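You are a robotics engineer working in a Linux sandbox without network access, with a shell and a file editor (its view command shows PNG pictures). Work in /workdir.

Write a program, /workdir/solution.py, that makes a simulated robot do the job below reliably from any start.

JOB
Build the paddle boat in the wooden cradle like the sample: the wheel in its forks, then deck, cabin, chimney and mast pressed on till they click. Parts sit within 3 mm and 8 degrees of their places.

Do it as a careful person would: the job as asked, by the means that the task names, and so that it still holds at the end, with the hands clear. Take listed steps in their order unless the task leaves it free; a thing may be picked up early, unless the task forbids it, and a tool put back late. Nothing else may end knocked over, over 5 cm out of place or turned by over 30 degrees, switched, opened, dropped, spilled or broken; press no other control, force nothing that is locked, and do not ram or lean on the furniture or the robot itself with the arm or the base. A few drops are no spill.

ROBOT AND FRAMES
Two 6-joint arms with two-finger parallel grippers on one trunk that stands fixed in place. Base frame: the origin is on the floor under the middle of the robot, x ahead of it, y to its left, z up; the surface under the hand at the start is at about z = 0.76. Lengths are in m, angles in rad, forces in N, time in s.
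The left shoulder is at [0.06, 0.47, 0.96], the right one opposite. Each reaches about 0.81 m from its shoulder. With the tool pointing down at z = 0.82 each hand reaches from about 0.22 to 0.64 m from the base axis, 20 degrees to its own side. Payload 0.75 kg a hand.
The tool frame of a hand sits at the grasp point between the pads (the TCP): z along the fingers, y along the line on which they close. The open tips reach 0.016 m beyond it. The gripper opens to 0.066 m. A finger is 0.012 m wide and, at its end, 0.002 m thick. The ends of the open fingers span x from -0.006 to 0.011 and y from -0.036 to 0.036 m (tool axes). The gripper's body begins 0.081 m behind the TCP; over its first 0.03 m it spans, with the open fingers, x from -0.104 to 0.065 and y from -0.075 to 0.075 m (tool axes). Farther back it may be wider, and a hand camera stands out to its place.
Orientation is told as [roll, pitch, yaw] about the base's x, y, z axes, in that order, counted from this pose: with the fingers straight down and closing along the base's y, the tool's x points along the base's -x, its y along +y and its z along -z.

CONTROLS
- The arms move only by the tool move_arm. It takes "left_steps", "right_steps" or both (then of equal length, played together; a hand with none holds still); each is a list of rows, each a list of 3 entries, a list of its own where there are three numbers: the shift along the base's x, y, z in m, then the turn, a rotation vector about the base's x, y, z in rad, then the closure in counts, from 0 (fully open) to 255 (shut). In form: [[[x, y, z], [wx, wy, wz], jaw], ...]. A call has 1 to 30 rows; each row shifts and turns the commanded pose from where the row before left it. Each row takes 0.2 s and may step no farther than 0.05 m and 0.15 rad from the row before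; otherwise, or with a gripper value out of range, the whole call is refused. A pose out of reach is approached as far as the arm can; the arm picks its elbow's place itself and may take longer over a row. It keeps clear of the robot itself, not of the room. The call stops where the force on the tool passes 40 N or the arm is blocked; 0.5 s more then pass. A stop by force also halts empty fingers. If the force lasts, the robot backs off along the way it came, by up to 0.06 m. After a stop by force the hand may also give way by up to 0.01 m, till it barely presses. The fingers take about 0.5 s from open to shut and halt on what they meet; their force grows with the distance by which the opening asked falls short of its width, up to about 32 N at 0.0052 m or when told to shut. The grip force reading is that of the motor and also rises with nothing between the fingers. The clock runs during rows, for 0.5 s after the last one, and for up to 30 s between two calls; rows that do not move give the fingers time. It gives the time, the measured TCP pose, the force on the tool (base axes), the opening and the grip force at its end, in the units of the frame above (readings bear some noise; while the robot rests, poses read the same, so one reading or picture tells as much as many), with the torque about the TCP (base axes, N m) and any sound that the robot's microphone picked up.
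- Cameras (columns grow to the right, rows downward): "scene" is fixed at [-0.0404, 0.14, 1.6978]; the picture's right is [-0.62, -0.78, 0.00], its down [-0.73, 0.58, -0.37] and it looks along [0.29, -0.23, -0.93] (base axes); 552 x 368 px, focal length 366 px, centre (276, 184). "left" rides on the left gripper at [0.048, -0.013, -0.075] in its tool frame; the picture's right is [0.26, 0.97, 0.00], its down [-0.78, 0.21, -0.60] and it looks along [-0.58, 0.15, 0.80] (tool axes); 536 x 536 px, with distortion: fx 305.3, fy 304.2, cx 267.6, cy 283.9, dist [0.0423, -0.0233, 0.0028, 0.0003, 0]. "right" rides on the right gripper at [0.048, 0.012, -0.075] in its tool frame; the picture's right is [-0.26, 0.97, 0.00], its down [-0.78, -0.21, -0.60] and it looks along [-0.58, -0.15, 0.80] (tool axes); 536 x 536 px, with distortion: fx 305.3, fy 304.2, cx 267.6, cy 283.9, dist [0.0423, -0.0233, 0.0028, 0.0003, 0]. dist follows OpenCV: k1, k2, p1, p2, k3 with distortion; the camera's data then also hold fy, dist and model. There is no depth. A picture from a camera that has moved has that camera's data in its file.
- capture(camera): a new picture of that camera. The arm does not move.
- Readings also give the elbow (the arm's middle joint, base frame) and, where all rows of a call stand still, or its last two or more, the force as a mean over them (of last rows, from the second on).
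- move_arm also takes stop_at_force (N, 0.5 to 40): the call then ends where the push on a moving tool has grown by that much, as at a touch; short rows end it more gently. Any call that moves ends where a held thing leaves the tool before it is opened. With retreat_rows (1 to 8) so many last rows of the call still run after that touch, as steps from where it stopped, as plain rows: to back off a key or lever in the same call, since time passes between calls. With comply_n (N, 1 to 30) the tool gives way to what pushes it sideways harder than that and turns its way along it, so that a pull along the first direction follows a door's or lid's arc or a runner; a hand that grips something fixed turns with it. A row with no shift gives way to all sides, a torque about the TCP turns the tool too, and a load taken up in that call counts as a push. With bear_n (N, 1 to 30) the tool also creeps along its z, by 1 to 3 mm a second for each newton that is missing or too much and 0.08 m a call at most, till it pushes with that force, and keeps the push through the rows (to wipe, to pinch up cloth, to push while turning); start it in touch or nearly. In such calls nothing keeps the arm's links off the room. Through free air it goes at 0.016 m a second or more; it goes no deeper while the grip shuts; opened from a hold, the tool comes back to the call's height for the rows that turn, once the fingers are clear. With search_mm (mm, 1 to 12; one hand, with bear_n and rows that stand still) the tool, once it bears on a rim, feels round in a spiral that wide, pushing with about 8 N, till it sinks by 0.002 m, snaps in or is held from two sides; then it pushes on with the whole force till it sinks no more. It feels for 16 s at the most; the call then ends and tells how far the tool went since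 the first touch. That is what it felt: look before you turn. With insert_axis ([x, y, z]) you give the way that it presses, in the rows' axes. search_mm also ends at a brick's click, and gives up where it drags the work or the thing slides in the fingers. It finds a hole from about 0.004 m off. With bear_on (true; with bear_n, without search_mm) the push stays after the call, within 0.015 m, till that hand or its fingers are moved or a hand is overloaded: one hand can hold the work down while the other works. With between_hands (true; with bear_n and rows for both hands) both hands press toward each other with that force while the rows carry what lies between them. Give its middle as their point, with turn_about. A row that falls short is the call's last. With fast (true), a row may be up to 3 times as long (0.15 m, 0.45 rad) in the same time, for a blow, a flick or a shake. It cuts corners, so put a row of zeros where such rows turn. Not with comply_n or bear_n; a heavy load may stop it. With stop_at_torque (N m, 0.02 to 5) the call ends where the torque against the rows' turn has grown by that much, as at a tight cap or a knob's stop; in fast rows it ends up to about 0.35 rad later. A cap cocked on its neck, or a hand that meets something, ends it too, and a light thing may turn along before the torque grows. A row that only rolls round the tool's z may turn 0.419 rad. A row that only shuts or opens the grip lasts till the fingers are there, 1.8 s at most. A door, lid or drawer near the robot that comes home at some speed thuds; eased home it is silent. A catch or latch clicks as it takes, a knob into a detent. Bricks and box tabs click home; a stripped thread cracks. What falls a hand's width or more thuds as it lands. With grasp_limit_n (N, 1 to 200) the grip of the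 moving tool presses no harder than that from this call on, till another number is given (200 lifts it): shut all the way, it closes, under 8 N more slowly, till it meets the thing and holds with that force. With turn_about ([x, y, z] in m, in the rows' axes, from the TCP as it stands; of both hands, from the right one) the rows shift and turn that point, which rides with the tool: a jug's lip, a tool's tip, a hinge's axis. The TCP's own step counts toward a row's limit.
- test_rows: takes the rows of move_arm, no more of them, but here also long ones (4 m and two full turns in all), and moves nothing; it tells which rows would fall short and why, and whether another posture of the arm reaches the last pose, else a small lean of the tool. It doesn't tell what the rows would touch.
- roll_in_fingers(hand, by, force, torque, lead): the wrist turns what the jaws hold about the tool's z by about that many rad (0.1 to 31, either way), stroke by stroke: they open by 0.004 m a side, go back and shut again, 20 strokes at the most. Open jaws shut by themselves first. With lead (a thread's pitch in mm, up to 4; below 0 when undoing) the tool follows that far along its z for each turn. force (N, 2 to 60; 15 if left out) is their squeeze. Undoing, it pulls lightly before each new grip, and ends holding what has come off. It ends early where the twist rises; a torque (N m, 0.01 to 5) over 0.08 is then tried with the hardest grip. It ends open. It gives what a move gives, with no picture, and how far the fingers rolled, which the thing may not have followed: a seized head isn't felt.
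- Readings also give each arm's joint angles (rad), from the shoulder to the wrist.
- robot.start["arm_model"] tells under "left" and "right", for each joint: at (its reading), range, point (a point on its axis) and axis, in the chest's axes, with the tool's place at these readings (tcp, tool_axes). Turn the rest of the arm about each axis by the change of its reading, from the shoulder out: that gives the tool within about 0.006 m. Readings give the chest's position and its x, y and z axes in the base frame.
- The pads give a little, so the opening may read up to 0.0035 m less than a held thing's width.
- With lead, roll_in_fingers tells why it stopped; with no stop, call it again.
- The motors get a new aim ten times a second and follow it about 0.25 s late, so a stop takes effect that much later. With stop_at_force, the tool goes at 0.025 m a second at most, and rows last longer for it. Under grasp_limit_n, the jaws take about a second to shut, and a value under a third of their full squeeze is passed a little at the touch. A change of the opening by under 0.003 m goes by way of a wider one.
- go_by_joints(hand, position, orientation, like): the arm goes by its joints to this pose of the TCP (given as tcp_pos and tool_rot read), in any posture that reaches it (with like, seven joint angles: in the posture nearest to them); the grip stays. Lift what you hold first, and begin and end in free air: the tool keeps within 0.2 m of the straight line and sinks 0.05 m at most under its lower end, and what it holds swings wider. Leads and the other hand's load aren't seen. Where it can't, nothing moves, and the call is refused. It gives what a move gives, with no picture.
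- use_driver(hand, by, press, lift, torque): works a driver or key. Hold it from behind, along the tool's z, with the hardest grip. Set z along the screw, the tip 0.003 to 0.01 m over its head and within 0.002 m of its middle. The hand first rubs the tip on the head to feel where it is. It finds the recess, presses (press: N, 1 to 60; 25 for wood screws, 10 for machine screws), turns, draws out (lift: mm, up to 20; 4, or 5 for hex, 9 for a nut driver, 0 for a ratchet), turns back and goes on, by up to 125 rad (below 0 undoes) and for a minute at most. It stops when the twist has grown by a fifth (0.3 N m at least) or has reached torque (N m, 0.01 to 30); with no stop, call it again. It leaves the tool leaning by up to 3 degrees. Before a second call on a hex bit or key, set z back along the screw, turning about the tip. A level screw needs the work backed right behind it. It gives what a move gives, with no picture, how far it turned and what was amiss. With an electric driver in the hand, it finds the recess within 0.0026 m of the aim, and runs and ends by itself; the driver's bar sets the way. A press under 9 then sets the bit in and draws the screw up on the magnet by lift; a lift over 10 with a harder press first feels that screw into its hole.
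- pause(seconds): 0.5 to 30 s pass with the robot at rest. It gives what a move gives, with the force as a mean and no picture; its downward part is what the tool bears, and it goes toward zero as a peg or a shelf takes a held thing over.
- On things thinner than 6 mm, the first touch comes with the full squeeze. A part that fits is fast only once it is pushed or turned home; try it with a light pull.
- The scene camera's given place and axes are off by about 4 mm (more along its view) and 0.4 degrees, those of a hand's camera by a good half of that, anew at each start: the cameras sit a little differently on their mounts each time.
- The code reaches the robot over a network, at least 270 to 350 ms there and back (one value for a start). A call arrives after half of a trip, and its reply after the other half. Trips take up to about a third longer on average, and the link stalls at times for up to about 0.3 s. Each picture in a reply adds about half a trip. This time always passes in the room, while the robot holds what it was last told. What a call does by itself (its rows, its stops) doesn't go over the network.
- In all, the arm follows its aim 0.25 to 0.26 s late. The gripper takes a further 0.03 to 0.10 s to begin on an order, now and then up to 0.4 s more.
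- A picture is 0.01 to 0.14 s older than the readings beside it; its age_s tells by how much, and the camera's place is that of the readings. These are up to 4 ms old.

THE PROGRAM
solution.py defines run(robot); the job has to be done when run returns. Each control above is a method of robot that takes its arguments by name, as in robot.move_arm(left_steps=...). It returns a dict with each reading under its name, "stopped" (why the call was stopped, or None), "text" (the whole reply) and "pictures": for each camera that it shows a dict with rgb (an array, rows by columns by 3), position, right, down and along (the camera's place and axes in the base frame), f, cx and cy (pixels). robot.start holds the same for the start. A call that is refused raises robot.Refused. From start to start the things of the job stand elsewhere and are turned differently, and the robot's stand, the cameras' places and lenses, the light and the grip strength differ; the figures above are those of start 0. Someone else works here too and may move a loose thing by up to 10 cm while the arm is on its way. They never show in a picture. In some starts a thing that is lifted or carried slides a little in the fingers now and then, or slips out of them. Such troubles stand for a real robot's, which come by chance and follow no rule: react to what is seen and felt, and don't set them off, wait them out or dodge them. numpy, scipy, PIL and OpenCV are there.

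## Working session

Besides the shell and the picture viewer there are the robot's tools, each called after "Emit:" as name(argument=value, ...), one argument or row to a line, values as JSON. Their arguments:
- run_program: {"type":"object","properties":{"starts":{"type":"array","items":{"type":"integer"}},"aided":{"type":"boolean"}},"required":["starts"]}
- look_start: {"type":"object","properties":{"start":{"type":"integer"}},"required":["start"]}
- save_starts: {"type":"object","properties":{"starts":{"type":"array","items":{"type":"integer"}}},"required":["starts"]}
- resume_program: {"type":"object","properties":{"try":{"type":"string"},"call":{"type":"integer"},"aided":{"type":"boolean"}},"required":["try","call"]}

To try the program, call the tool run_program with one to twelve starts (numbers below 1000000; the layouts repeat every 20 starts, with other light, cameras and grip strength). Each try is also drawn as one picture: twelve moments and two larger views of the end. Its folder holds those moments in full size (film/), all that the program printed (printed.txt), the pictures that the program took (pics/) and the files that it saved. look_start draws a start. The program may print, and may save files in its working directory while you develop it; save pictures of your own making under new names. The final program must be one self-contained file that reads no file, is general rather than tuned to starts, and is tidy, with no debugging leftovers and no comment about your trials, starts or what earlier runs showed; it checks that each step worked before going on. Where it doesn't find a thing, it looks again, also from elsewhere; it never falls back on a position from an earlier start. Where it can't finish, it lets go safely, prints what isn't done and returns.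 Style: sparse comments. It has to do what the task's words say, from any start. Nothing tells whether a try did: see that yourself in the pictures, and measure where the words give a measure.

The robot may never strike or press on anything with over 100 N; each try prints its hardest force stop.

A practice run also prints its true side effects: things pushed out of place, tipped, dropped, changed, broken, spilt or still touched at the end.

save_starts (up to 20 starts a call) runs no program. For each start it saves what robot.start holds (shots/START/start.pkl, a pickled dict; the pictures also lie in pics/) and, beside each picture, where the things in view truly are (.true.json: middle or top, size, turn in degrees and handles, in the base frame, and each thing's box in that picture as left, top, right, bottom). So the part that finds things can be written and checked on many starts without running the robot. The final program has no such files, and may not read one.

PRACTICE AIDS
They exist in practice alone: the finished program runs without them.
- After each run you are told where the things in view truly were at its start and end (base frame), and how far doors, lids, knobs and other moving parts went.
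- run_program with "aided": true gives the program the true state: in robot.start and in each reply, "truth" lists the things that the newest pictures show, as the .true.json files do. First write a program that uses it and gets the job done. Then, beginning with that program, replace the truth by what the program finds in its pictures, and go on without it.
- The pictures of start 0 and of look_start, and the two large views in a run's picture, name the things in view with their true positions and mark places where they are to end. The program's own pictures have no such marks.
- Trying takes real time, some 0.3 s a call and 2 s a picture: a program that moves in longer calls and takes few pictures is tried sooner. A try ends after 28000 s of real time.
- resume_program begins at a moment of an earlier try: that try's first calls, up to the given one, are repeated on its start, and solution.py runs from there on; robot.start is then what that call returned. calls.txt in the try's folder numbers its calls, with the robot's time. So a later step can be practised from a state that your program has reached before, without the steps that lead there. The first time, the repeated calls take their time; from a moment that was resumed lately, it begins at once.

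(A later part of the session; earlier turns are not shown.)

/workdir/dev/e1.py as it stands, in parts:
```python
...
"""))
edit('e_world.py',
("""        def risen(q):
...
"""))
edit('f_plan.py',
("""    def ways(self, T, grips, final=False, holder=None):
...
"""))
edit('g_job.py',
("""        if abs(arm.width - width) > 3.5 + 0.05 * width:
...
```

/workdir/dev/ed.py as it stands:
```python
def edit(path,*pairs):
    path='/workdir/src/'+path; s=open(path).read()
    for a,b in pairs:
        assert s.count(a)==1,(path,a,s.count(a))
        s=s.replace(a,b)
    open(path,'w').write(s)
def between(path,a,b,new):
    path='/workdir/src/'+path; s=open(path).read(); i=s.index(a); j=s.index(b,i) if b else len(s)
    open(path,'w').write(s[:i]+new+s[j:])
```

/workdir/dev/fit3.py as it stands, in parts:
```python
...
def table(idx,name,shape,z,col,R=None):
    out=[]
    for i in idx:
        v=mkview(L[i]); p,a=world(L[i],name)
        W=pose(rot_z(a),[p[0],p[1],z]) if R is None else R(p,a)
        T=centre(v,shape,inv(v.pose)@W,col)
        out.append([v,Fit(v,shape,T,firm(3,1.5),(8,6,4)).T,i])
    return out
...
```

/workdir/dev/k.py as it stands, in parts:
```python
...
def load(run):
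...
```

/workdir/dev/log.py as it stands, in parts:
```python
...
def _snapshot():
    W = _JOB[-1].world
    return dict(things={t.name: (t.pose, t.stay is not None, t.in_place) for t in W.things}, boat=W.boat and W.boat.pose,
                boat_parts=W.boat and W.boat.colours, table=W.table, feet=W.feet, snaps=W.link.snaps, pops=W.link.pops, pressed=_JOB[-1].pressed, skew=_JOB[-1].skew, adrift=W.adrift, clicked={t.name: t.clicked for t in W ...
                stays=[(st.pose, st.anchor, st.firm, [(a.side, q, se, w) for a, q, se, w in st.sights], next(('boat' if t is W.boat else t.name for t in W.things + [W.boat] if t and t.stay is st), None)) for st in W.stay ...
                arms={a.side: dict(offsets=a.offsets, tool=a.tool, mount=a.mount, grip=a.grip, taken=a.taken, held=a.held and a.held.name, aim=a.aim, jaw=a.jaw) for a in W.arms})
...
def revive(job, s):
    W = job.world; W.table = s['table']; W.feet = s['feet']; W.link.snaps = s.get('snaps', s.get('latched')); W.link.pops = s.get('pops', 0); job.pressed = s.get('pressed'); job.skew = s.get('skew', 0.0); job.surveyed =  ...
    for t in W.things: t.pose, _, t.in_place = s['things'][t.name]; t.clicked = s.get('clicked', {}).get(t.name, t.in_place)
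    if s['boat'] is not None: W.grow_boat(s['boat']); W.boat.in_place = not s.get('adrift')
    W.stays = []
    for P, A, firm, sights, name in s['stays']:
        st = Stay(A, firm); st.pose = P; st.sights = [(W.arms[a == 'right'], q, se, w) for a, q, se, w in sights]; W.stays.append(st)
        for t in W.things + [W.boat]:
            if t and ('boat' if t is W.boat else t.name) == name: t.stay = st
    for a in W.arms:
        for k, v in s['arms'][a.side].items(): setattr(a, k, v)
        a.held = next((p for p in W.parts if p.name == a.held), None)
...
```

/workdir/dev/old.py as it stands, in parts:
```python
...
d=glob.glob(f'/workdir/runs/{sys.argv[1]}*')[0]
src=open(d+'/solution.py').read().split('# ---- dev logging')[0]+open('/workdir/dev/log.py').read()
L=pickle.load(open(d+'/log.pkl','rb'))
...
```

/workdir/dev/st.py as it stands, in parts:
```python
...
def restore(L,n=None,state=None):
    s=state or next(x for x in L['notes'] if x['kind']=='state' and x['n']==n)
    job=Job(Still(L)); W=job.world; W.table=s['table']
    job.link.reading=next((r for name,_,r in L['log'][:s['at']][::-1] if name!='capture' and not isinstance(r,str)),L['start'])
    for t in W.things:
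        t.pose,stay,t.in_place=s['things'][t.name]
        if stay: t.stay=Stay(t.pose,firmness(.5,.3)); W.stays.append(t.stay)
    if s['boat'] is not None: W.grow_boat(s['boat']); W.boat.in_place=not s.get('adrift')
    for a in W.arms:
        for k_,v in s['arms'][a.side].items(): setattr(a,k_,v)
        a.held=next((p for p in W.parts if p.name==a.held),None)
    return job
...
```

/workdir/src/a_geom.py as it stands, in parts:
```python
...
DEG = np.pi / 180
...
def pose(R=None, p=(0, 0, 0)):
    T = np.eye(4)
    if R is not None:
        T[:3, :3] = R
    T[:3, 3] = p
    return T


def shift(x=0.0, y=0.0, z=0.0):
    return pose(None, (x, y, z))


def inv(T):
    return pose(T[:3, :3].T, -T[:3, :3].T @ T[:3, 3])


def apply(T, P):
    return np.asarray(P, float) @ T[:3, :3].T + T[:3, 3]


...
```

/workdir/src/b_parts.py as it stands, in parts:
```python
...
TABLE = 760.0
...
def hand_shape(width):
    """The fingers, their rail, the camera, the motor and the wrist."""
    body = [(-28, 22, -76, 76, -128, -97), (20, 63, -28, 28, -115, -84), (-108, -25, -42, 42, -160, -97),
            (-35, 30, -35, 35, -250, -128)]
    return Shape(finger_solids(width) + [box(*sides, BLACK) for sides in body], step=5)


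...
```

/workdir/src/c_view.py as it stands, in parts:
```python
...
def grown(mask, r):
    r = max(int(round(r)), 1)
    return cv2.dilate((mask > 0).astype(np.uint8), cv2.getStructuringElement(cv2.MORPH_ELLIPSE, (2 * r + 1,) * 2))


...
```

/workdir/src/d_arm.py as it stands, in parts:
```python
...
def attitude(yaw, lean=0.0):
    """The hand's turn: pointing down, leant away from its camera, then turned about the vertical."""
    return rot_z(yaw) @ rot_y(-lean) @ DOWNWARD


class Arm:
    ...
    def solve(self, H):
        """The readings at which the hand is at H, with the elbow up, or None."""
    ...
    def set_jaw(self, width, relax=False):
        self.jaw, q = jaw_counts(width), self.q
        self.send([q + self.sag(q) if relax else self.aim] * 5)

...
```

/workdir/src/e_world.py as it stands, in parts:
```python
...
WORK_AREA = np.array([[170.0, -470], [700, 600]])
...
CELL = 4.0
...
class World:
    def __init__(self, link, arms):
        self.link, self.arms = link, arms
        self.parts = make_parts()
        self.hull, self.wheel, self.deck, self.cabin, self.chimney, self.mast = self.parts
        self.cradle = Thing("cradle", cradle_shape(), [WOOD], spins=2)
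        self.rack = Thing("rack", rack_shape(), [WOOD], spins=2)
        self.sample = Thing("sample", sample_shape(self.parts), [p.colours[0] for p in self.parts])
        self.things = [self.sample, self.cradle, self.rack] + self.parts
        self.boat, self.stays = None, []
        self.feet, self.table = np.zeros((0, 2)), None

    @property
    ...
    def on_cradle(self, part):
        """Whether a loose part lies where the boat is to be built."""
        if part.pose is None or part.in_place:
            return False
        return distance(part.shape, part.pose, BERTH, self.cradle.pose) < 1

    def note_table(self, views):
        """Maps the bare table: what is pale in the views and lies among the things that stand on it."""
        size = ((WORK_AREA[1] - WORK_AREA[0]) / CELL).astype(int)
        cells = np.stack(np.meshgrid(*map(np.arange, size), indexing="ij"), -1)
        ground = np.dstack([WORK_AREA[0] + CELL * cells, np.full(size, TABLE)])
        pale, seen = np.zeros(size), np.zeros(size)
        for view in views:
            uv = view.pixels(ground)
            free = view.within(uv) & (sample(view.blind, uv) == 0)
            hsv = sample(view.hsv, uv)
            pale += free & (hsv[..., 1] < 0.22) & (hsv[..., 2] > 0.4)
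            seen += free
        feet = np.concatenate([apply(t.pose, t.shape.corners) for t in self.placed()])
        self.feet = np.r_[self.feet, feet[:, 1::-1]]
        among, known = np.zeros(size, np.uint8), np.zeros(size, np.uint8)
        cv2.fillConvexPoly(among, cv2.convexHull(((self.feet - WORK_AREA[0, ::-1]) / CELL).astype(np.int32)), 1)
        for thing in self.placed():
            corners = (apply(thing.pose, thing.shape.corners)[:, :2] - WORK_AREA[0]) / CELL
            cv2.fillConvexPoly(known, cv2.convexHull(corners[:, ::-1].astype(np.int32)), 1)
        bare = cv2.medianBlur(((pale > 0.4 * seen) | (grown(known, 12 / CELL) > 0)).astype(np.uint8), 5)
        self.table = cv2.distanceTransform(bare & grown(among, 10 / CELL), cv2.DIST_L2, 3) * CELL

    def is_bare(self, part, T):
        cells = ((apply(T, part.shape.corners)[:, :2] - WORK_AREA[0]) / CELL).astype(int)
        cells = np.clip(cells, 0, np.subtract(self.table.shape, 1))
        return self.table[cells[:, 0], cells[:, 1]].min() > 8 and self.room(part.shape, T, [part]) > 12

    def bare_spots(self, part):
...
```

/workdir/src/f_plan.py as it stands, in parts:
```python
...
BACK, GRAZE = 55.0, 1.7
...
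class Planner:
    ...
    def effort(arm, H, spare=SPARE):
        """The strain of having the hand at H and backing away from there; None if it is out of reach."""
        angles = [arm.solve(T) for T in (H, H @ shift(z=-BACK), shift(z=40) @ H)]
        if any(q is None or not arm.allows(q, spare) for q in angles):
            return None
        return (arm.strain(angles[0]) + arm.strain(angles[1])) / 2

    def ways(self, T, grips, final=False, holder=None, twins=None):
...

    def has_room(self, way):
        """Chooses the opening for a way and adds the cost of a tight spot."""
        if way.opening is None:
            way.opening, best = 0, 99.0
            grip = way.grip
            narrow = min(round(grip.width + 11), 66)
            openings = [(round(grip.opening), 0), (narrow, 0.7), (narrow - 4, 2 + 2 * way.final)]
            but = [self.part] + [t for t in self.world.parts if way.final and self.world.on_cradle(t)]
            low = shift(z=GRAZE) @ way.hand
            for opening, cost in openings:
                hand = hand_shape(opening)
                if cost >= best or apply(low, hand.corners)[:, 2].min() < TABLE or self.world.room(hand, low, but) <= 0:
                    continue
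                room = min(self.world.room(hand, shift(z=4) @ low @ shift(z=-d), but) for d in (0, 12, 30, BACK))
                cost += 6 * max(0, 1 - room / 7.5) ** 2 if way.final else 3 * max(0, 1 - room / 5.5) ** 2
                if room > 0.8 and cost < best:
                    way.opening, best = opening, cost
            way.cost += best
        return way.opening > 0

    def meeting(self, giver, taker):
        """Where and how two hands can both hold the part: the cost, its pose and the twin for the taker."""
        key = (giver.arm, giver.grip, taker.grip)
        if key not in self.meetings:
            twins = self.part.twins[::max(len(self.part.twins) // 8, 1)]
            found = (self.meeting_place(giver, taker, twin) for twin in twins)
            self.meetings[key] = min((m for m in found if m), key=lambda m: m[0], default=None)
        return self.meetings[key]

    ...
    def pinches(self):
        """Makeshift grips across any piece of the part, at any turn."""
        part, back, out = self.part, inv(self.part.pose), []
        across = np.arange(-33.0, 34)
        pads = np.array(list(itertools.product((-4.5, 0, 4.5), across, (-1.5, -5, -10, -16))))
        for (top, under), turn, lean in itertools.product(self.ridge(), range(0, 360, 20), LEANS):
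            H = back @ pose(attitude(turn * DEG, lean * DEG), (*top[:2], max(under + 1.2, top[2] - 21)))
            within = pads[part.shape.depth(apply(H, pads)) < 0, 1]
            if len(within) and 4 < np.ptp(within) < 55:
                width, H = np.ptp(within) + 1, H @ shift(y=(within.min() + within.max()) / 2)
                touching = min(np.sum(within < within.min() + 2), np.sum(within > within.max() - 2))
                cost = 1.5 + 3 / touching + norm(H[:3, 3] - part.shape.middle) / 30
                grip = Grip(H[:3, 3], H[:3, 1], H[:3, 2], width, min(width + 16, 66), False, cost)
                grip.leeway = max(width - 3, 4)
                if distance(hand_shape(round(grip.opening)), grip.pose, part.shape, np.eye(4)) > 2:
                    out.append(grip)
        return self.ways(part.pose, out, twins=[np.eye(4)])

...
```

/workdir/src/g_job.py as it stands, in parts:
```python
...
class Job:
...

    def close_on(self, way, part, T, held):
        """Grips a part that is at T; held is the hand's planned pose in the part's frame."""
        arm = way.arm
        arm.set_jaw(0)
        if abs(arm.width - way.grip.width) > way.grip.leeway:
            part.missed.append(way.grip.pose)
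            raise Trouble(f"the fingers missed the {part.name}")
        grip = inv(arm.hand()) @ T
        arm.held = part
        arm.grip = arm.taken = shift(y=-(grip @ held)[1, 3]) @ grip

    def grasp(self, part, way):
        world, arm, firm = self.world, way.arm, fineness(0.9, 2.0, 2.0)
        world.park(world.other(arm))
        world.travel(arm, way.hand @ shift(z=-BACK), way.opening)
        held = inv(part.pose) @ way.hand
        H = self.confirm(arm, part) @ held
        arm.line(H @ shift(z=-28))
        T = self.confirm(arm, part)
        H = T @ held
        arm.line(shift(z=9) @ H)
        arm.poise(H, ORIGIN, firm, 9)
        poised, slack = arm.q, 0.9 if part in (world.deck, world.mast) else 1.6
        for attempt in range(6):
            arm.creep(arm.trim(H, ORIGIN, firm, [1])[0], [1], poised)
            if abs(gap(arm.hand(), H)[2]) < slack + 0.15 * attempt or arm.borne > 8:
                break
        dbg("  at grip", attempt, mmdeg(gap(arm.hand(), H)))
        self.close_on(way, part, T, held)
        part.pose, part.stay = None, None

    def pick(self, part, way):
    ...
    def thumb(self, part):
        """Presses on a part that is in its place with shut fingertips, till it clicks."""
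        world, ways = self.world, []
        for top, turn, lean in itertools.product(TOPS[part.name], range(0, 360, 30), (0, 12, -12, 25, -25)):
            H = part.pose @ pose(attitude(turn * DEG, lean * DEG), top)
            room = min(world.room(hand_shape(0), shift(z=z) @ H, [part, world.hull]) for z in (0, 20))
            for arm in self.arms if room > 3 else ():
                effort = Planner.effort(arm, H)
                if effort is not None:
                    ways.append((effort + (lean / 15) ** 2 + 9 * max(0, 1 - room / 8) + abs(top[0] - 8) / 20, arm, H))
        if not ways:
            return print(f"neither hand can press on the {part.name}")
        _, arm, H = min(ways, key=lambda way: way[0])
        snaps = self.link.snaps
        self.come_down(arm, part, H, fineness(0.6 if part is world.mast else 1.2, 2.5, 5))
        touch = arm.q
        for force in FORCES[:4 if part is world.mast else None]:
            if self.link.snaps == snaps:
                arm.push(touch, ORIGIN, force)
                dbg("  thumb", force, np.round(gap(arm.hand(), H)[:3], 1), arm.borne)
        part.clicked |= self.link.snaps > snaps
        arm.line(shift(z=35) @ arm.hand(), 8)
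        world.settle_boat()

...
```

```bash
cd /workdir/dev; cat > e2.py <<'EOF'
from ed import *
edit('e_world.py',
("""        self.feet, self.table = np.zeros((0, 2)), None
""","""        self.feet, self.table, self.uncluttered = np.zeros((0, 2)), None, None
"""),
("""        self.table = cv2.distanceTransform(bare & grown(among, 10 / CELL), cv2.DIST_L2, 3) * CELL

    def is_bare(self, part, T):
        cells = ((apply(T, part.shape.corners)[:, :2] - WORK_AREA[0]) / CELL).astype(int)
        cells = np.clip(cells, 0, np.subtract(self.table.shape, 1))
        return self.table[cells[:, 0], cells[:, 1]].min() > 8 and self.room(part.shape, T, [part]) > 12
""","""        self.uncluttered = cv2.distanceTransform(bare, cv2.DIST_L2, 3) * CELL
        self.table = cv2.distanceTransform(bare & grown(among, 10 / CELL), cv2.DIST_L2, 3) * CELL

    @staticmethod
    def least_on(chart, points):
        cells = np.clip(((points[:, :2] - WORK_AREA[0]) / CELL).astype(int), 0, np.subtract(chart.shape, 1))
        return chart[cells[:, 0], cells[:, 1]].min()

    def is_bare(self, part, T):
        return self.least_on(self.table, apply(T, part.shape.corners)) > 8 and self.room(part.shape, T, [part]) > 12
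"""))
between('f_plan.py','    def has_room(self, way):','    def meeting(self','''    def has_room(self, way):
        """Chooses the opening for a way and adds the cost of a tight spot."""
        if way.opening is None:
            way.opening, best = 0, 99.0
            world, grip = self.world, way.grip
            narrow = min(round(grip.width + 11), 66)
            openings = [(round(grip.opening), 0), (narrow, 0.7), (narrow - 4, 2 + 2 * way.final)]
            but = [self.part] + [t for t in world.parts if way.final and world.on_cradle(t)]
            low = shift(z=GRAZE) @ way.hand
            for opening, cost in openings if world.room(hand_shape(round(grip.width)), low, but) > 0 else ():
                hand = hand_shape(opening)
                if cost >= best or apply(low, hand.corners)[:, 2].min() < TABLE or world.room(hand, low, but) <= 0:
                    continue
                room = min(world.room(hand, shift(z=4) @ low @ shift(z=-d), but) for d in (0, 12, 30, BACK))
                cost += 6 * max(0, 1 - room / 7.5) ** 2 if way.final else 3 * max(0, 1 - room / 5.5) ** 2
                clear = world.least_on(world.uncluttered, apply(low, np.outer((0.5, -0.5), opening * Y)))
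                cost += 4 * max(0, 1 - clear / 10)
                if room > 0.8 and cost < best:
                    way.opening, best = opening, cost
            way.cost += best
        return way.opening > 0

''')
edit('f_plan.py',
("""            H = back @ pose(attitude(turn * DEG, lean * DEG), (*top[:2], max(under + 1.2, top[2] - 21)))
""","""            height = max(under + 1.2 + abs(lean) / 15, top[2] - 21)
            H = back @ pose(attitude(turn * DEG, lean * DEG), (*top[:2], height))
"""))
edit('g_job.py',
("""    def close_on(self, way, part, T, held):
        \"\"\"Grips a part that is at T; held is the hand's planned pose in the part's frame.\"\"\"
        arm = way.arm
        arm.set_jaw(0)
""","""    def close_on(self, way, part, T, held, pressing=False):
        \"\"\"Grips a part that is at T; held is the hand's planned pose in the part's frame.\"\"\"
        arm = way.arm
        arm.set_jaw(0, relax=pressing)
"""),
("""        self.close_on(way, part, T, held)
        part.pose, part.stay = None, None
""","""        self.close_on(way, part, T, held, attempt > 1 or arm.borne > 8)
        part.pose, part.stay = None, None
"""),
("""                effort = Planner.effort(arm, H)
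                if effort is not None:
                    ways.append((effort + (lean / 15) ** 2 + 9 * max(0, 1 - room / 8) + abs(top[0] - 8) / 20, arm, H))
""","""                effort = Planner.effort(arm, H)
                if effort is not None:
                    swung = [arm.hand(arm.solve(H) - (0, a, 0, 0, 0, 0)) for a in (0.03, 0.06)]
                    least = min([room] + [world.room(hand_shape(0), T, [part, world.hull]) for T in swung])
                    ways.append((effort + (lean / 15) ** 2 + 9 * max(0, 1 - least / 8) + abs(top[0] - 8) / 20, arm, H))
"""))
EOF
python e2.py; python - <<'EOF'
import re
s=open('/workdir/dev/log.py').read()
s=s.replace("table=W.table,","table=W.table, uncluttered=W.uncluttered,").replace("W.table = s['table'];","W.table = s['table']; W.uncluttered = s.get('uncluttered', np.full(s['table'].shape, 30.));")
open('/workdir/dev/log.py','w').write(s)
s=open('/workdir/dev/st.py').read()
s=s.replace("W.table=s['table']","W.table=s['table']; W.uncluttered=s.get('uncluttered',None if W.table is None else np.full(W.table.shape,30.))")
open('/workdir/dev/st.py','w').write(s)
EOF
python t22.py 2>&1 | head -30; cat > t23.py <<'EOF'
"""thumb choices for all parts with the whole boat built"""
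from st import *
for run in sys.argv[1].split(','):
    L=load(run); s=[x for x in L['notes'] if x['kind']=='step'][-1]; job=restore(L,state=s); W=job.world; out=[]
    def cd(arm,part,H,firm):
        q=arm.solve(H); r=min(W.room(hand_shape(0),arm.hand(q-(0,a,0,0,0,0)),[part,W.hull]) for a in (0,.03,.06))
        out.append(f"{part.name[:3]} {arm.side[0]} {np.round((inv(part.pose)@H)[:2,3])} tilt {np.degrees(np.arccos(min(1,-H[2,2]))):.0f} room {r:.1f}"); raise StopIteration
    job.come_down=cd; t=time.time()
    for p in W.parts[2:]:
        try: job.thumb(p)
        except StopIteration: pass
    print(run,'; '.join(out),round(time.time()-t))
EOF
python t23.py 037_start103,034_start11,034_start15,034_start112,034_start116,034_start100
```

```text
034_start103 22 mast [435. -17. 763.] boxed True own 0 0.2
  pinches 244 0.8
   neither hand can get at the mast 0.4
034_start103 82 mast [432. -18. 770.] boxed True own 0 0.2
  pinches 339 0.5
     r tilt 20 at [ 0.  1. 50.] y [-0.7 -0.4 -0.5] w 11.0 op 27 cost 5.4
     r tilt 20 at [-0.  1. 55.] y [-0.9 -0.5 -0.2] w 7.0 op 18 cost 5.5
     r tilt 20 at [-0.  1. 55.] y [0.9 0.5 0.2] w 7.0 op 18 cost 5.5
     r tilt 20 at [ 0.  1. 45.] y [-0.7 -0.4 -0.5] w 11.0 op 22 cost 6.4
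  drag right [ 2. -3. 38.] [ 0.  0. -1.] [ 38. -27.   0.] 0.7
034_start11 59 cabin [537.  46. 776.] boxed True own 0 0.1
  pinches 38 0.1
     l tilt 20 at [ 8. -0.  9.] y [ 0.3 -0.9  0. ] w 37.0 op 53 cost 4.1
     l tilt 20 at [ 0. -1.  9.] y [ 0.3 -0.9  0. ] w 39.0 op 55 cost 4.3
     l tilt 20 at [-8. -1.  9.] y [ 0.3 -0.9  0. ] w 39.0 op 55 cost 5.0
     l tilt 20 at [ 0. -0.  9.] y [ 0.6 -0.8  0. ] w 47.0 op 63 cost 5.1
  drag left [-0.  0. 30.] [ 0.3  -0.17 -0.94] [-22.  12.   0.] 0.1
034_start11 63 cabin [530.  53. 779.] boxed True own 0 0.1
  pinches 49 0.1
     l tilt 20 at [ 1. -1. 11.] y [ 0.2 -1.   0.1] w 38.0 op 54 cost 4.3
     l tilt 20 at [-7. -1. 11.] y [ 0.2 -1.   0.1] w 38.0 op 54 cost 4.8
     l tilt 20 at [-5. -3. 12.] y [ 0.5 -0.8  0.3] w 47.0 op 58 cost 6.3
     l tilt 20 at [ 9. -1. 11.] y [ 0.2 -1.   0.1] w 38.0 op 54 cost 6.4
  drag left [-2. -0. 29.] [ 0.34  0.   -0.94] [-25.   4.   0.] 0.1
033_start11 53 wheel [370. 181. 790.] boxed True own 0 0.1
  pinches 195 0.2
  drag left [-17.  -0.  -0.] [ 0.  0. -1.] [22. 45.  0.] 0.1
034_start113 54 cabin [479. -57. 778.] boxed False own 8 0.1
  pinches 93 0.2
     r tilt 20 at [0. 0. 9.] y [1.  0.1 0. ] w 38.0 op 54 cost 2.3
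037_start103 dec r [64. -0.] tilt 12 room 2.6; cab l [0. 0.] tilt 25 room 3.5; chi l [0. 0.] tilt 12 room 11.7; mas r [0. 0.] tilt 12 room 29.4 1
034_start11 dec l [64. -0.] tilt 12 room 4.6; cab l [0. 0.] tilt 12 room 1.7; chi l [ 0. -0.] tilt 0 room 10.9; mas l [0. 0.] tilt 0 room 30.0 1
034_start15 dec l [-24.  19.] tilt 25 room 4.2; cab l [-0.  0.] tilt 12 room 2.3; chi l [-0.  0.] tilt 0 room 13.4; mas r [-0.  0.] tilt 0 room 30.0 1
034_start112 dec r [64.  0.] tilt 12 room 2.5; cab l [-0. -0.] tilt 12 room 1.9; chi l [-0.  0.] tilt 0 room 11.0; mas r [-0.  0.] tilt 12 room 29.4 1
034_start116 dec l [64. -0.] tilt 12 room 3.6; cab l [0. 0.] tilt 12 room 1.8; chi l [ 0. -0.] tilt 1 room 10.9; mas l [-0. -0.] tilt 1 room 30.0 1
034_start100 dec r [-24. -19.] tilt 25 room 4.0; cab r [0. 0.] tilt 12 room 3.5; chi r [0. 0.] tilt 0 room 11.0; mas r [0. 0.] tilt 0 room 30.0 1
```

```bash
cd /workdir && cat dev/mk.sh && wc -l src/*.py && ls runs | tail -8 && cat src/g_job.py
```

```text
cd /workdir; cat src/*.py dev/log.py > solution.py; python -c "import solution"
   319 src/a_geom.py
   232 src/b_parts.py
   323 src/c_view.py
   300 src/d_arm.py
   542 src/e_world.py
   268 src/f_plan.py
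   613 src/g_job.py
  2597 total
034_start112
034_start113
034_start116
034_start15
034_start19
035_start11
036_start103
037_start103


# ---------------------------------------------------------------- the job

# How far above its place a part begins to go in and is safely in, and how finely it is aimed (mm, tilt and turn).
ENTRY = {"hull": 8.0, "wheel": 22.0, "deck": 6.0, "cabin": 4.6, "chimney": 5.5, "mast": 5.5}
INSIDE = {"hull": 4.0, "wheel": 4.0, "deck": 5.6, "cabin": 3.1, "chimney": 4.0, "mast": 4.0}
FINENESS = {"hull": (1.0, 1.5, 0.8), "wheel": (0.6, 2.0, 1.5), "deck": (0.6, 1.2, 0.6), "cabin": (0.5, 1.8, 1.5),
            "chimney": (0.4, 2.0, 6.0), "mast": (0.35, 1.8, 2.5)}
# Where shut fingertips press a part home, in its own frame.
TOPS = {"deck": [(-10, 0, 0), (33, 0, 0), (38, 0, 0), (42, 16, 0), (42, -16, 0), (64, 0, 0), (-24, 19, 0), (-24, -19, 0)],
        "cabin": [(0, 0, 29.5)], "chimney": [(0, 0, 38.3)], "mast": [(0, 0, 60.4)]}
FORCES = (4, 8, 12, 17, 23)
OVERVIEW = [(350, 300), (350, 80), (350, -280), (350, -80)]
MOST_STEPS, MOST_TROUBLES = 80, 6


def fineness(mm, tilt, turn):
    return firmness((mm, mm, 0.1), (tilt, tilt, turn))


class Job:
    def __init__(self, robot):
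        self.link = Link(robot)
        self.arms = [Arm(self.link, side) for side in ("left", "right")]
        self.world = World(self.link, self.arms)
        self.surveyed, self.pressed, self.skew = False, None, 0.0

    # -------- finding things

    def sweep(self, points):
        """Pictures from above these points of the table."""
        world, views = self.world, []
        for arm in self.arms:
            for point in points:
                if world.nearest_arm(np.r_[point, TABLE]) is arm:
                    views += world.views_of(arm, np.r_[point, TABLE], 310, 1)
        return views

    def survey(self):
        world, pictures = self.world, self.link.robot.start["pictures"]
        first = [arm.view(pictures[arm.side]) for arm in self.arms]
        for arm, view in zip(self.arms, first):
            arm.fit_mount([view])
        scene = world.scene()
        for thing in world.things[:3]:
            world.locate_roughly(thing, [scene])
        views = self.sweep(OVERVIEW)
        for arm, view in zip(self.arms, first):
            arm.fit_mount([view] + [v for v in views if v.arm is arm])
        for thing in world.things[:3]:
            if thing.pose is None:
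                world.locate_roughly(thing, [v.arm.place_view(v) for v in views])
        if world.cradle.pose is None:
            raise Trouble("the cradle is nowhere to be seen")
        for arm in self.arms[::-1]:
            close = world.views_of(arm, world.cradle.middle(), 200, 5, spread=True)
            if not world.calibrate(arm, close):
                raise Trouble("the cradle cannot be measured")
            views += close[:2]
        views = [world.place_scene(scene)] + [v.arm.place_view(v) for v in views]
        for thing in (world.sample, world.rack):
            world.locate_roughly(thing, views[:1])
        for thing in world.parts:
            world.locate_roughly(thing, views)
        world.note_table(views[:5])
        self.surveyed = True

    def take_stock(self):
        """Looks for all the loose parts again, since they may have been moved."""
        world = self.world
        views = self.sweep(OVERVIEW) + [world.scene()]
        for part in world.parts:
            if not part.in_place:
                world.locate_roughly(part, views)

    def inspect(self, part):
        """Looks closely at where the part is thought to be. Tells whether it is there."""
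        world, middle = self.world, part.middle()
        views = world.views_of(world.nearest_arm(middle), middle, 135 + 0.8 * part.shape.radius, 2, [part])
        if not views or not world.identify(part, views):
            return False
        for other in world.placed([part]):
            if other.stay is None and not other.in_place and other is not world.sample:
                if distance(other.shape, other.pose, part.shape, part.pose) < 30:
                    world.identify(other, [v.arm.place_view(v) for v in views], 30)
        return True

    def find(self, part):
        world = self.world
        if part.pose is not None and self.inspect(part):
            return
        grid = list(itertools.product((280, 480), range(-330, 450, 150)))
        for look in (lambda: [world.scene()], lambda: self.sweep(grid)):
            dbg("  seeking", part.name)
            part.pose, part.stay = None, None
            for T in world.likely_poses(part, look())[:3]:
                part.pose = T
                if self.inspect(part):
                    return
        part.pose = None
        raise Trouble(f"the {part.name} is nowhere to be seen")

    def confirm(self, arm, part):
        """The pose of a part that the hand is coming to."""
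        before = part.pose
        T = self.world.refit(part, arm.view())
        if T is None or not self.world.alike(part, T, before, 5, 10):
            part.stay = None
            raise Trouble(f"the {part.name} is not where it was")
        return T

    def check_grip(self, arm, views=None):
        views = views or [arm.view()]
        if not self.world.measure_grip(arm, views):
            raise Trouble(f"the {arm.held.name} is not in the fingers as it was")
        return views[0]

    # -------- taking and leaving

    def close_on(self, way, part, T, held, pressing=False):
        """Grips a part that is at T; held is the hand's planned pose in the part's frame."""
        arm = way.arm
        arm.set_jaw(0, relax=pressing)
        if abs(arm.width - way.grip.width) > way.grip.leeway:
            part.missed.append(way.grip.pose)
            raise Trouble(f"the fingers missed the {part.name}")
        grip = inv(arm.hand()) @ T
        arm.held = part
        arm.grip = arm.taken = shift(y=-(grip @ held)[1, 3]) @ grip

    def grasp(self, part, way):
        world, arm, firm = self.world, way.arm, fineness(0.9, 2.0, 2.0)
        world.park(world.other(arm))
        world.travel(arm, way.hand @ shift(z=-BACK), way.opening)
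        held = inv(part.pose) @ way.hand
        H = self.confirm(arm, part) @ held
        arm.line(H @ shift(z=-28))
        T = self.confirm(arm, part)
        H = T @ held
        arm.line(shift(z=9) @ H)
        arm.poise(H, ORIGIN, firm, 9)
        poised, slack = arm.q, 0.9 if part in (world.deck, world.mast) else 1.6
        for attempt in range(6):
            arm.creep(arm.trim(H, ORIGIN, firm, [1])[0], [1], poised)
            if abs(gap(arm.hand(), H)[2]) < slack + 0.15 * attempt or arm.borne > 8:
                break
        dbg("  at grip", attempt, mmdeg(gap(arm.hand(), H)))
        self.close_on(way, part, T, held, attempt > 1 or arm.borne > 8)
        part.pose, part.stay = None, None

    def pick(self, part, way):
        self.grasp(part, way)
        part.clicked = False
        way.arm.line(shift(z=35) @ way.arm.hand())
        self.check_grip(way.arm)

    def let_go(self, arm, opening):
        part, T = arm.held, arm.hand() @ arm.grip
        part.pose, arm.held = T, None
        width = arm.width
        arm.set_jaw(opening, relax=True)
        if arm.width < opening - 2.5:
            dbg("  fingers blocked at", arm.width)
            arm.set_jaw((arm.width + width) / 2 + 0.3)
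        arm.back_off(BACK)

    def goal(self, arm, T, way):
        """The hand's pose that puts the part at T as it now sits in the fingers."""
        H = T @ way.twin @ inv(arm.grip)
        if arm.held.round or (arm.held is self.world.mast and not way.final):
            axis = T[:3, 2]
            spin = rot(axis * (rotvec(way.hand[:3, :3] @ H[:3, :3].T) @ axis))
            H = pose(spin, T[:3, 3] - spin @ T[:3, 3]) @ H
        return H

    def lay_down(self, arm, way, measure=True):
        firm = fineness(3, 1.0, 4)
        self.world.travel(arm, shift(z=25) @ self.goal(arm, way.pose, way))
        if measure:
            self.check_grip(arm)
        H = self.goal(arm, way.pose, way)
        arm.line(shift(z=9) @ H)
        arm.poise(H, ORIGIN, firm, 9)
        arm.lower([arm.trim(shift(z=z) @ H, ORIGIN, firm, [1])[0] for z in (5, 2, 0, -1.5)])
        self.let_go(arm, way.opening)

    def hand_over(self, giver, way, planned):
        world, part, taker = self.world, giver.held, way.arm
        planner = Planner(world, part)
        meeting = planner.meeting(Way(giver, planner.grip_as_held(giver), np.eye(4), np.eye(4), 0), way)
        T, twin = meeting[1:] if meeting else planned
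        held = twin @ way.grip.pose
        world.travel(giver, T @ inv(giver.grip))
        own_view = self.check_grip(giver)
        T = giver.hand() @ giver.grip
        world.travel(taker, T @ held @ shift(z=-BACK), way.grip.opening)
        for back in (24, 0):
            others = [(hand_shape(round(giver.width)), giver.hand())]
            view = taker.view()
            firm = firmness(2.5, (1.5, 4, 1.5)) + depth_kept(view, giver.hand())
            fit = world.seek_held([view], part, giver.hand(), T, firm, others)
            dbg("  other hand sees", mmdeg(gap(fit.pose, T)), fit.share, fit.count)
            if fit.share < 0.5 or fit.count < 14:
                raise Trouble(f"the {part.name} is not seen in the other hand")
            T = fit.pose
            hand = giver.hand(own_view.q)
            depth = world.fit_held([own_view], part, hand, T, firmness(2.5, 1) + depth_kept(own_view, hand), ())
            if depth.share > 0.6:
                ray = unit(part.middle(T) - view.pose[:3, 3])
                T = shift(*(ray * (ray @ (part.middle(depth.pose) - part.middle(T))))) @ T
            dbg("  depth", depth.share, np.round((T - fit.pose)[:3, 3], 1))
            taker.line(T @ held @ shift(z=-back), 8)
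        dbg("  taker at", mmdeg(gap(taker.hand(), T @ held)))
        self.close_on(way, part, T, held)
        giver.held = None
        giver.set_jaw(giver.width + 14)
        giver.back_off(BACK)
        world.park(giver)
        self.check_grip(taker)

    def come_down(self, arm, part, H, firm):
        """Sets shut fingertips on a part, at H."""
        self.world.park(self.world.other(arm))
        self.world.travel(arm, shift(z=30) @ H, 0)
        if part.in_place:
            before = part.pose
            self.world.base(arm.view())
            H = part.pose @ inv(before) @ H
        arm.poise(H, ORIGIN, firm, 10)
        arm.lower([arm.trim(shift(z=z) @ H, ORIGIN, firm, [1])[0] for z in (6, 3, 1, -1)])
        dbg("  fingertips on", part.name, np.round(gap(arm.hand(), H)[:3], 1), arm.borne)

    def drag(self, part):
        """Draws a part that cannot be gripped where it lies a little way into the open."""
        arm, H, step = Planner(self.world, part).drag()
        self.come_down(arm, part, H, fineness(0.8, 3, 6))
        part.missed.append(inv(part.pose) @ H)
        part.pose, part.stay = shift(*step / 2) @ part.pose, None
        arm.wipe(step, 3)
        arm.line(shift(z=35) @ arm.hand(), 8)
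        self.find(part)

    # -------- fitting

    def look_past(self, arm, H):
        """Measures the boat from beside the place, where a long part in the hand does not hide it."""
        world, sides = self.world, []
        for side in (62, -62):
            poses = (shift(*(z * UP + side * world.cradle.pose[:3, 1])) @ H for z in (40, 55, 70, 90))
            sides += itertools.islice((B for B in poses if arm.solve(B) is not None
                                       and world.gaps(arm, B, arm.width)[0] > 13), 1)
        for B in sorted(sides, key=lambda B: arm.strain(arm.solve(B)) + B[2, 3] / 30):
            world.travel(arm, B)
            if world.base(self.check_grip(arm)) is not None:
                return
        if sides:
            raise Trouble("the place for the part is not as it was")

    def post_watcher(self, arm):
        """Brings the other hand to where it sees the held part's place from the side, if it can get there."""
        world, other = self.world, self.world.other(arm)
        for height, leans in ((12, (-60, -45, 45, 60)), (32, (-60, -45, -30, 30, 45, 60))):
            H = world.viewpoint(other, apply(world.home(arm.held), height * UP), 205, [arm.hand()], leans=leans)
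            if H is not None:
                world.travel(other, H, 66)
                return other
            dbg("  no watcher")
        return None

    def sight(self, arm, watcher, must_see=False):
        """Measures the held part in the fingers, and gives its place as the hand finds it."""
        world, part = self.world, arm.held
        side = watcher and watcher.view()
        seen = side and world.base(side)
        views = [arm.view()]
        base = world.base(views[0])
        if must_see and base is None and seen is None:
            raise Trouble("the boat is not where it was")
        home = world.home(part) if base is None else base @ part.home
        if seen is not None:
            side.pose = home @ inv(seen @ part.home) @ side.pose
            side.blind |= grown(side.paint(hand_shape(round(arm.width)).solids, arm.hand()), 2)
            views.append(side)
        self.check_grip(arm, views)
        return home

    def line_up(self, arm, way, lead, watched):
        """Brings the held part to rest over its place, off by the lead. Gives the hand's pose at home,
        the point that goes in and the hand that looks on."""
        world, part = self.world, arm.held
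        entry, firm, long = ENTRY[part.name], fineness(*FINENESS[part.name]), part.name in ("hull", "deck")
        if long:
            self.look_past(arm, self.goal(arm, world.home(part), way))
        world.travel(arm, shift(z=entry + 16) @ self.goal(arm, world.home(part), way))
        watcher = self.post_watcher(arm) if watched else None
        for look in range(5):
            H = self.goal(arm, self.sight(arm, watcher, not (look or long)), way)
            point = apply(arm.grip, (0, 0, -entry * (part in (world.chimney, world.mast))))
            over = shift(*(lead + entry * UP)) @ H
            miss = arm.trim(over, point, firm, [1])[1]
            dbg("  look", miss)
            if look and miss < 1.3 + 0.1 * look:
                break
            arm.poise(over, point, firm, 8)
        return H, point, watcher

    def insert(self, arm, H, point, lead):
        """Lowers the held part into its place and presses it till it clicks.
        Tells whether it is home, and how far aside it came down."""
        world, part, link = self.world, arm.held, self.link
        entry, firm = ENTRY[part.name], fineness(*FINENESS[part.name])
        pegged = part in (world.cabin, world.chimney, world.mast)
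        sounds, aimed = link.snaps + link.pops, shift(*lead) @ H
        path = [arm.trim(shift(z=entry + z) @ aimed, point, firm, [1])[0] for z in (4, 1, -1.5)]
        heights = np.linspace(entry - 3, -1, 2 + int(entry / 4))
        arm.lower(path + [arm.trim(shift(z=z) @ aimed, point, firm, [1, 3, 4, 5])[0] for z in heights])
        touch, aside = arm.q, (apply(arm.hand(), point) - apply(H, point)) * (1, 1, 0)
        for force in FORCES:
            high = (apply(arm.hand(), point) - apply(H, point))[2]
            dbg("  down", np.round(apply(arm.hand(), point) - apply(H, point), 1), link.reading[arm.side + "_force"], force)
            if link.snaps + link.pops > sounds or (part.name not in TOPS and high < 2):
                return True, aside
            if force > 17 or high > 12 or (force > 8 and (high > INSIDE[part.name] or not pegged)):
                break
            if high > INSIDE[part.name]:
                touch = arm.steered(shift(z=high) @ H, point)
            arm.push(touch, point, force)
        return False, aside

    def is_in(self, arm, watcher):
        """Looks whether the held part is so far in its place that it can be let go."""
        world, part = self.world, arm.held
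        if part.name != "hull":
            world.settle_boat()
        home = self.sight(arm, watcher)
        T = arm.hand() @ arm.grip
        dbg("  seen", mmdeg(gap(T, home)))
        high = (T - home)[2, 3]
        return high < INSIDE[part.name] and world.alike(part, shift(z=-high) @ T, home, 3, 8)

    def way_home(self, arm):
        """The way to fit the held part. The mast may go in with its flag askew and be turned afterwards."""
        world, part = self.world, arm.held
        planner = Planner(world, part)
        for degrees in (0, 20, -20, 45, -45) if part is world.mast else (0,):
            way = planner.way_as_held(arm, [world.home(part) @ pose(rot_z(degrees * DEG))], True)
            if way:
                way.twin = pose(rot_z(degrees * DEG)) @ way.twin
                return way
        raise Trouble(f"the {part.name} cannot be fitted as it sits in the fingers")

    def fit_on(self, arm):
        world, part, lead = self.world, arm.held, ORIGIN
        for attempt in range(7 if part is world.mast else 4):
            way = self.way_home(arm)
            H, point, watcher = self.line_up(arm, way, lead, attempt > 0 or part in (world.chimney, world.mast))
            snaps = self.link.snaps
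            try:
                home, aside = self.insert(arm, H, point, lead)
            finally:
                part.clicked = part.name in TOPS and self.link.snaps > snaps
            home = home or self.is_in(arm, watcher)
            world.park(world.other(arm))
            if home:
                self.let_go(arm, way.opening)
                return self.check_fit(arm, part)
            lead = np.clip(lead - 0.5 * aside, -2, 2)
            arm.line(shift(z=20) @ arm.hand(), 6)
        raise Trouble(f"the {part.name} does not go in")

    def look_over(self, count):
        """Trued views of the boat."""
        world, middle = self.world, self.world.boat.middle()
        return [world.trued(v) for v in world.views_of(world.nearest_arm(middle), middle, 190, count, world.parts)]

    def check_seat(self, views):
        """Makes sure that the boat sits in the cradle, with more views if it seems not to."""
        world = self.world
        if not (world.seated(views) or world.seated(self.look_over(3))):
            world.boat.in_place, world.boat.stay = False, None
            raise Trouble("the boat does not sit in the cradle")

    def check_fit(self, arm, part):
        """Looks whether the part that was just let go sits in its place."""
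        world, left_at = self.world, part.pose
        views = [arm.view()] + world.views_of(arm, part.middle(), 150 + part.shape.radius / 2, 1, world.parts,
                                              before=[arm.hand()])
        views = [world.trued(view) for view in views]
        if part.clicked:
            part.in_place = True
            world.grow_boat(world.boat.pose)
            self.check_seat(views)
        starts = ((world.home(part), firmness(1.2, (1.2, 1.2, 4))), (left_at, firmness(2, 4)))
        spins = (0, 12, -12, 25, -25, 40, -40) if part is world.mast else (0,)
        fit = max((Fit(views, part.shape, T @ pose(rot_z(a * DEG)), firm, (8, 5, 3, 2), world.in_front(part))
                   for T, firm in starts for a in spins), key=lambda f: f.merit)
        dbg(" ", part.name, "sits", mmdeg(gap(inv(world.home(part)) @ fit.pose, np.eye(4))), fit.share, "snaps", self.link.snaps, "pops", self.link.pops)
        part.pose, part.stay = fit.pose, None
        if not self.take_as_fitted(part, fit.share > 0.5):
            raise Trouble(f"the {part.name} does not sit in its place")

    def take_as_fitted(self, part, seen=True):
        """Makes a part one with the boat if it is seen in its place; it may still want a press."""
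        world, home = self.world, self.world.home(part)
        lowered = shift(z=-np.clip((part.pose - home)[2, 3], 0, 2.5 * (part.name in TOPS))) @ part.pose
        if part is world.mast:
            self.skew = heading(inv(home) @ part.pose)
            lowered = lowered @ pose(rot_z(-self.skew * part.clicked))
        fitted = part.in_place = seen and world.alike(part, lowered, home, *((5, 12) if part.clicked else (2.8, 6)))
        if fitted or part.name != "hull":
            world.grow_boat(part.pose if part.name == "hull" else world.boat.pose)
        return fitted

    def turn_mast(self):
        """Turns the mast in its hole till its flag points aft."""
        world, mast = self.world, self.world.mast
        planner, T = Planner(world, mast), mast.pose @ pose(rot_z(self.skew))
        plan = planner.best(planner.ways(T, mast.grips), planner.fittings, handover=False)
        if plan is None:
            raise Trouble("neither hand can turn the mast")
        mast.in_place = False
        world.grow_boat(world.boat.pose)
        world.begin_stay(mast, T)
        arm = plan.pick.arm
        self.grasp(mast, plan.pick)
        turn = -heading(inv(world.home(mast)) @ arm.hand() @ arm.grip)
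        arm.line(arm.hand() @ arm.grip @ pose(rot_z(turn)) @ inv(arm.grip))
        self.let_go(arm, plan.end.opening)
        self.check_fit(arm, mast)

    def thumb(self, part):
        """Presses on a part that is in its place with shut fingertips, till it clicks."""
        world, ways = self.world, []
        for top, turn, lean in itertools.product(TOPS[part.name], range(0, 360, 30), (0, 12, -12, 25, -25)):
            H = part.pose @ pose(attitude(turn * DEG, lean * DEG), top)
            room = min(world.room(hand_shape(0), shift(z=z) @ H, [part, world.hull]) for z in (0, 20))
            for arm in self.arms if room > 3 else ():
                effort = Planner.effort(arm, H)
                if effort is not None:
                    swung = [arm.hand(arm.solve(H) - (0, a, 0, 0, 0, 0)) for a in (0.03, 0.06)]
                    least = min([room] + [world.room(hand_shape(0), T, [part, world.hull]) for T in swung])
                    ways.append((effort + (lean / 15) ** 2 + 9 * max(0, 1 - least / 8) + abs(top[0] - 8) / 20, arm, H))
        if not ways:
            return print(f"neither hand can press on the {part.name}")
        _, arm, H = min(ways, key=lambda way: way[0])
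        snaps = self.link.snaps
        self.come_down(arm, part, H, fineness(0.6 if part is world.mast else 1.2, 2.5, 5))
        touch = arm.q
        for force in FORCES[:4 if part is world.mast else None]:
            if self.link.snaps == snaps:
                arm.push(touch, ORIGIN, force)
                dbg("  thumb", force, np.round(gap(arm.hand(), H)[:3], 1), arm.borne)
        part.clicked |= self.link.snaps > snaps
        arm.line(shift(z=35) @ arm.hand(), 8)
        world.settle_boat()

    def latch(self, thoroughly=False):
        """Presses on the fitted parts till as many clicks hold as there are parts that click."""
        link, parts = self.link, [p for p in self.world.parts[::-1] if p.in_place and p.name in TOPS]
        for _ in range(3):
            if not thoroughly and self.pressed == (len(parts), link.pops):
                return
            pops = link.pops
            for part in sorted(parts, key=lambda p: p.clicked):
                if thoroughly or link.snaps - link.pops < len(parts):
                    self.thumb(part)
            self.pressed, thoroughly = (len(parts), pops), False

    def review(self):
        """Looks the boat over; a part that is gone from it is loose again."""
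        world, views = self.world, self.look_over(2)
        if not views:
            return
        self.check_seat(views)
        for part in [p for p in world.parts[1:] if p.in_place and not (p is world.wheel and world.deck.in_place)]:
            fit = Fit(views, part.shape, part.pose, firmness(1, 1.5), (4, 3, 2), world.in_front(part))
            dbg("  review", part.name, fit.share, fit.expected)
            if fit.expected > 30 and fit.share < 0.35:
                part.in_place = part.clicked = False
                world.grow_boat(world.boat.pose)
                raise Trouble(f"the {part.name} has left its place")

    # -------- the whole

    def carry_out(self, part, aside=False):
        plan = Planner(self.world, part).plan(aside)
        if plan is None:
            return self.drag(part)
        dbg(part.name, plan.pick.arm.side, plan.end and plan.end.arm.side, plan.end and plan.end.final, round(plan.cost, 1))
        self.pick(part, plan.pick)
        if plan.meeting:
            self.hand_over(plan.pick.arm, plan.end, plan.meeting)
        end = plan.end or Planner(self.world, part).way_down(plan.pick.arm)
        if end.final:
            self.fit_on(end.arm)
        else:
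            self.lay_down(end.arm, end)

    def reseat(self):
        """Puts the boat, which is out of its place, back into the cradle."""
        world = self.world
        try:
            self.find(world.boat)
        except Trouble:
            if world.boat.pose is None:
                world.shed()
            raise
        if not self.take_as_fitted(world.boat):
            self.carry_out(world.boat)
        if not world.adrift:
            self.review()

    def step(self):
        """Does the next thing that is to be done. Tells whether there was one."""
        world = self.world
        if not self.surveyed:
            self.survey()
        if not world.adrift:
            self.latch()
        loose = [world.boat] * world.adrift + [part for part in world.parts if not part.in_place]
        for part in loose[1:]:
            if part.pose is not None and distance(part.shape, part.pose, BERTH, world.cradle.pose) < 22:
                if part.stay is None:
                    self.find(part)
                if world.on_cradle(part) or Planner(world, part).boxed_in():
                    if world.adrift or not world.deck.in_place or not self.take_as_fitted(part):
                        self.carry_out(part, aside=True)
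                    return True
        if world.adrift:
            self.reseat()
        elif loose:
            self.find(loose[0])
            if not self.take_as_fitted(loose[0]):
                self.carry_out(loose[0])
        elif abs(self.skew) > 5.5 * DEG:
            self.turn_mast()
        else:
            # Sounds that come together are heard as one, so after a pop the count of clicks is not sure.
            self.latch(thoroughly=self.link.pops > 0)
            self.review()
            return False
        return True

    def put_away(self, arm):
        """Lays the held part on the table, or failing that on whatever is below it."""
        world = self.world
        try:
            world.park(world.other(arm))
            self.lay_down(arm, Planner(world, arm.held).way_down(arm), measure=False)
        except Trouble as why:
            print(why)
            if arm.held:
                H = arm.hand()
                while min(world.gaps(arm, H, arm.width)) > 3 and arm.solve(shift(z=-2) @ H) is not None:
                    H = shift(z=-2) @ H
                arm.line(H)
                self.let_go(arm, min(arm.width + 12, 66))

    def free_hands(self):
        """Puts down what is still held, and lifts the hands clear."""
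        for arm in self.arms:
            part = arm.held
            if part and arm.width < 2:
                T = arm.hand() @ arm.grip
                part.pose, arm.held = shift(z=TABLE + 15 - part.middle(T)[2]) @ T, None
            elif part and part.clicked:
                self.let_go(arm, min(arm.width + 18, 66))
            if not arm.held and arm.jaw == 255:
                arm.set_jaw(min(arm.width + 14, 66))
            if min(self.world.gaps(arm, arm.hand(), arm.width)) < 22:
                arm.back_off(40)
        for arm in self.arms:
            if arm.held:
                self.put_away(arm)

    def recover(self, troubles):
        self.free_hands()
        if self.world.boat and not self.world.adrift:
            self.review()
        if self.surveyed and troubles % 3 == 0:
            self.take_stock()

    def build(self):
        world, troubles, tidy, done = self.world, 0, True, False
        for _ in range(MOST_STEPS):
            try:
                if not tidy:
                    self.recover(troubles)
                tidy = True
                done = not self.step()
            except Trouble as why:
                print(why)
                troubles, tidy = troubles + 1, False
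            if done or troubles > MOST_TROUBLES:
                break
        try:
            self.free_hands()
            for arm in self.arms:
                world.park(arm)
        except Trouble as why:
            print(why)
        missing = [part.name for part in world.parts if not part.in_place]
        if missing:
            print("Not fitted: " + ", ".join(missing))
        elif not done:
            print("All parts are on, but the boat does not sit in the cradle as the sample shows.")
        else:
            print(f"The boat is built; {self.link.snaps - self.link.pops} of {len(TOPS)} clicks were heard to hold.")


def run(robot):
    Job(robot).build()
```

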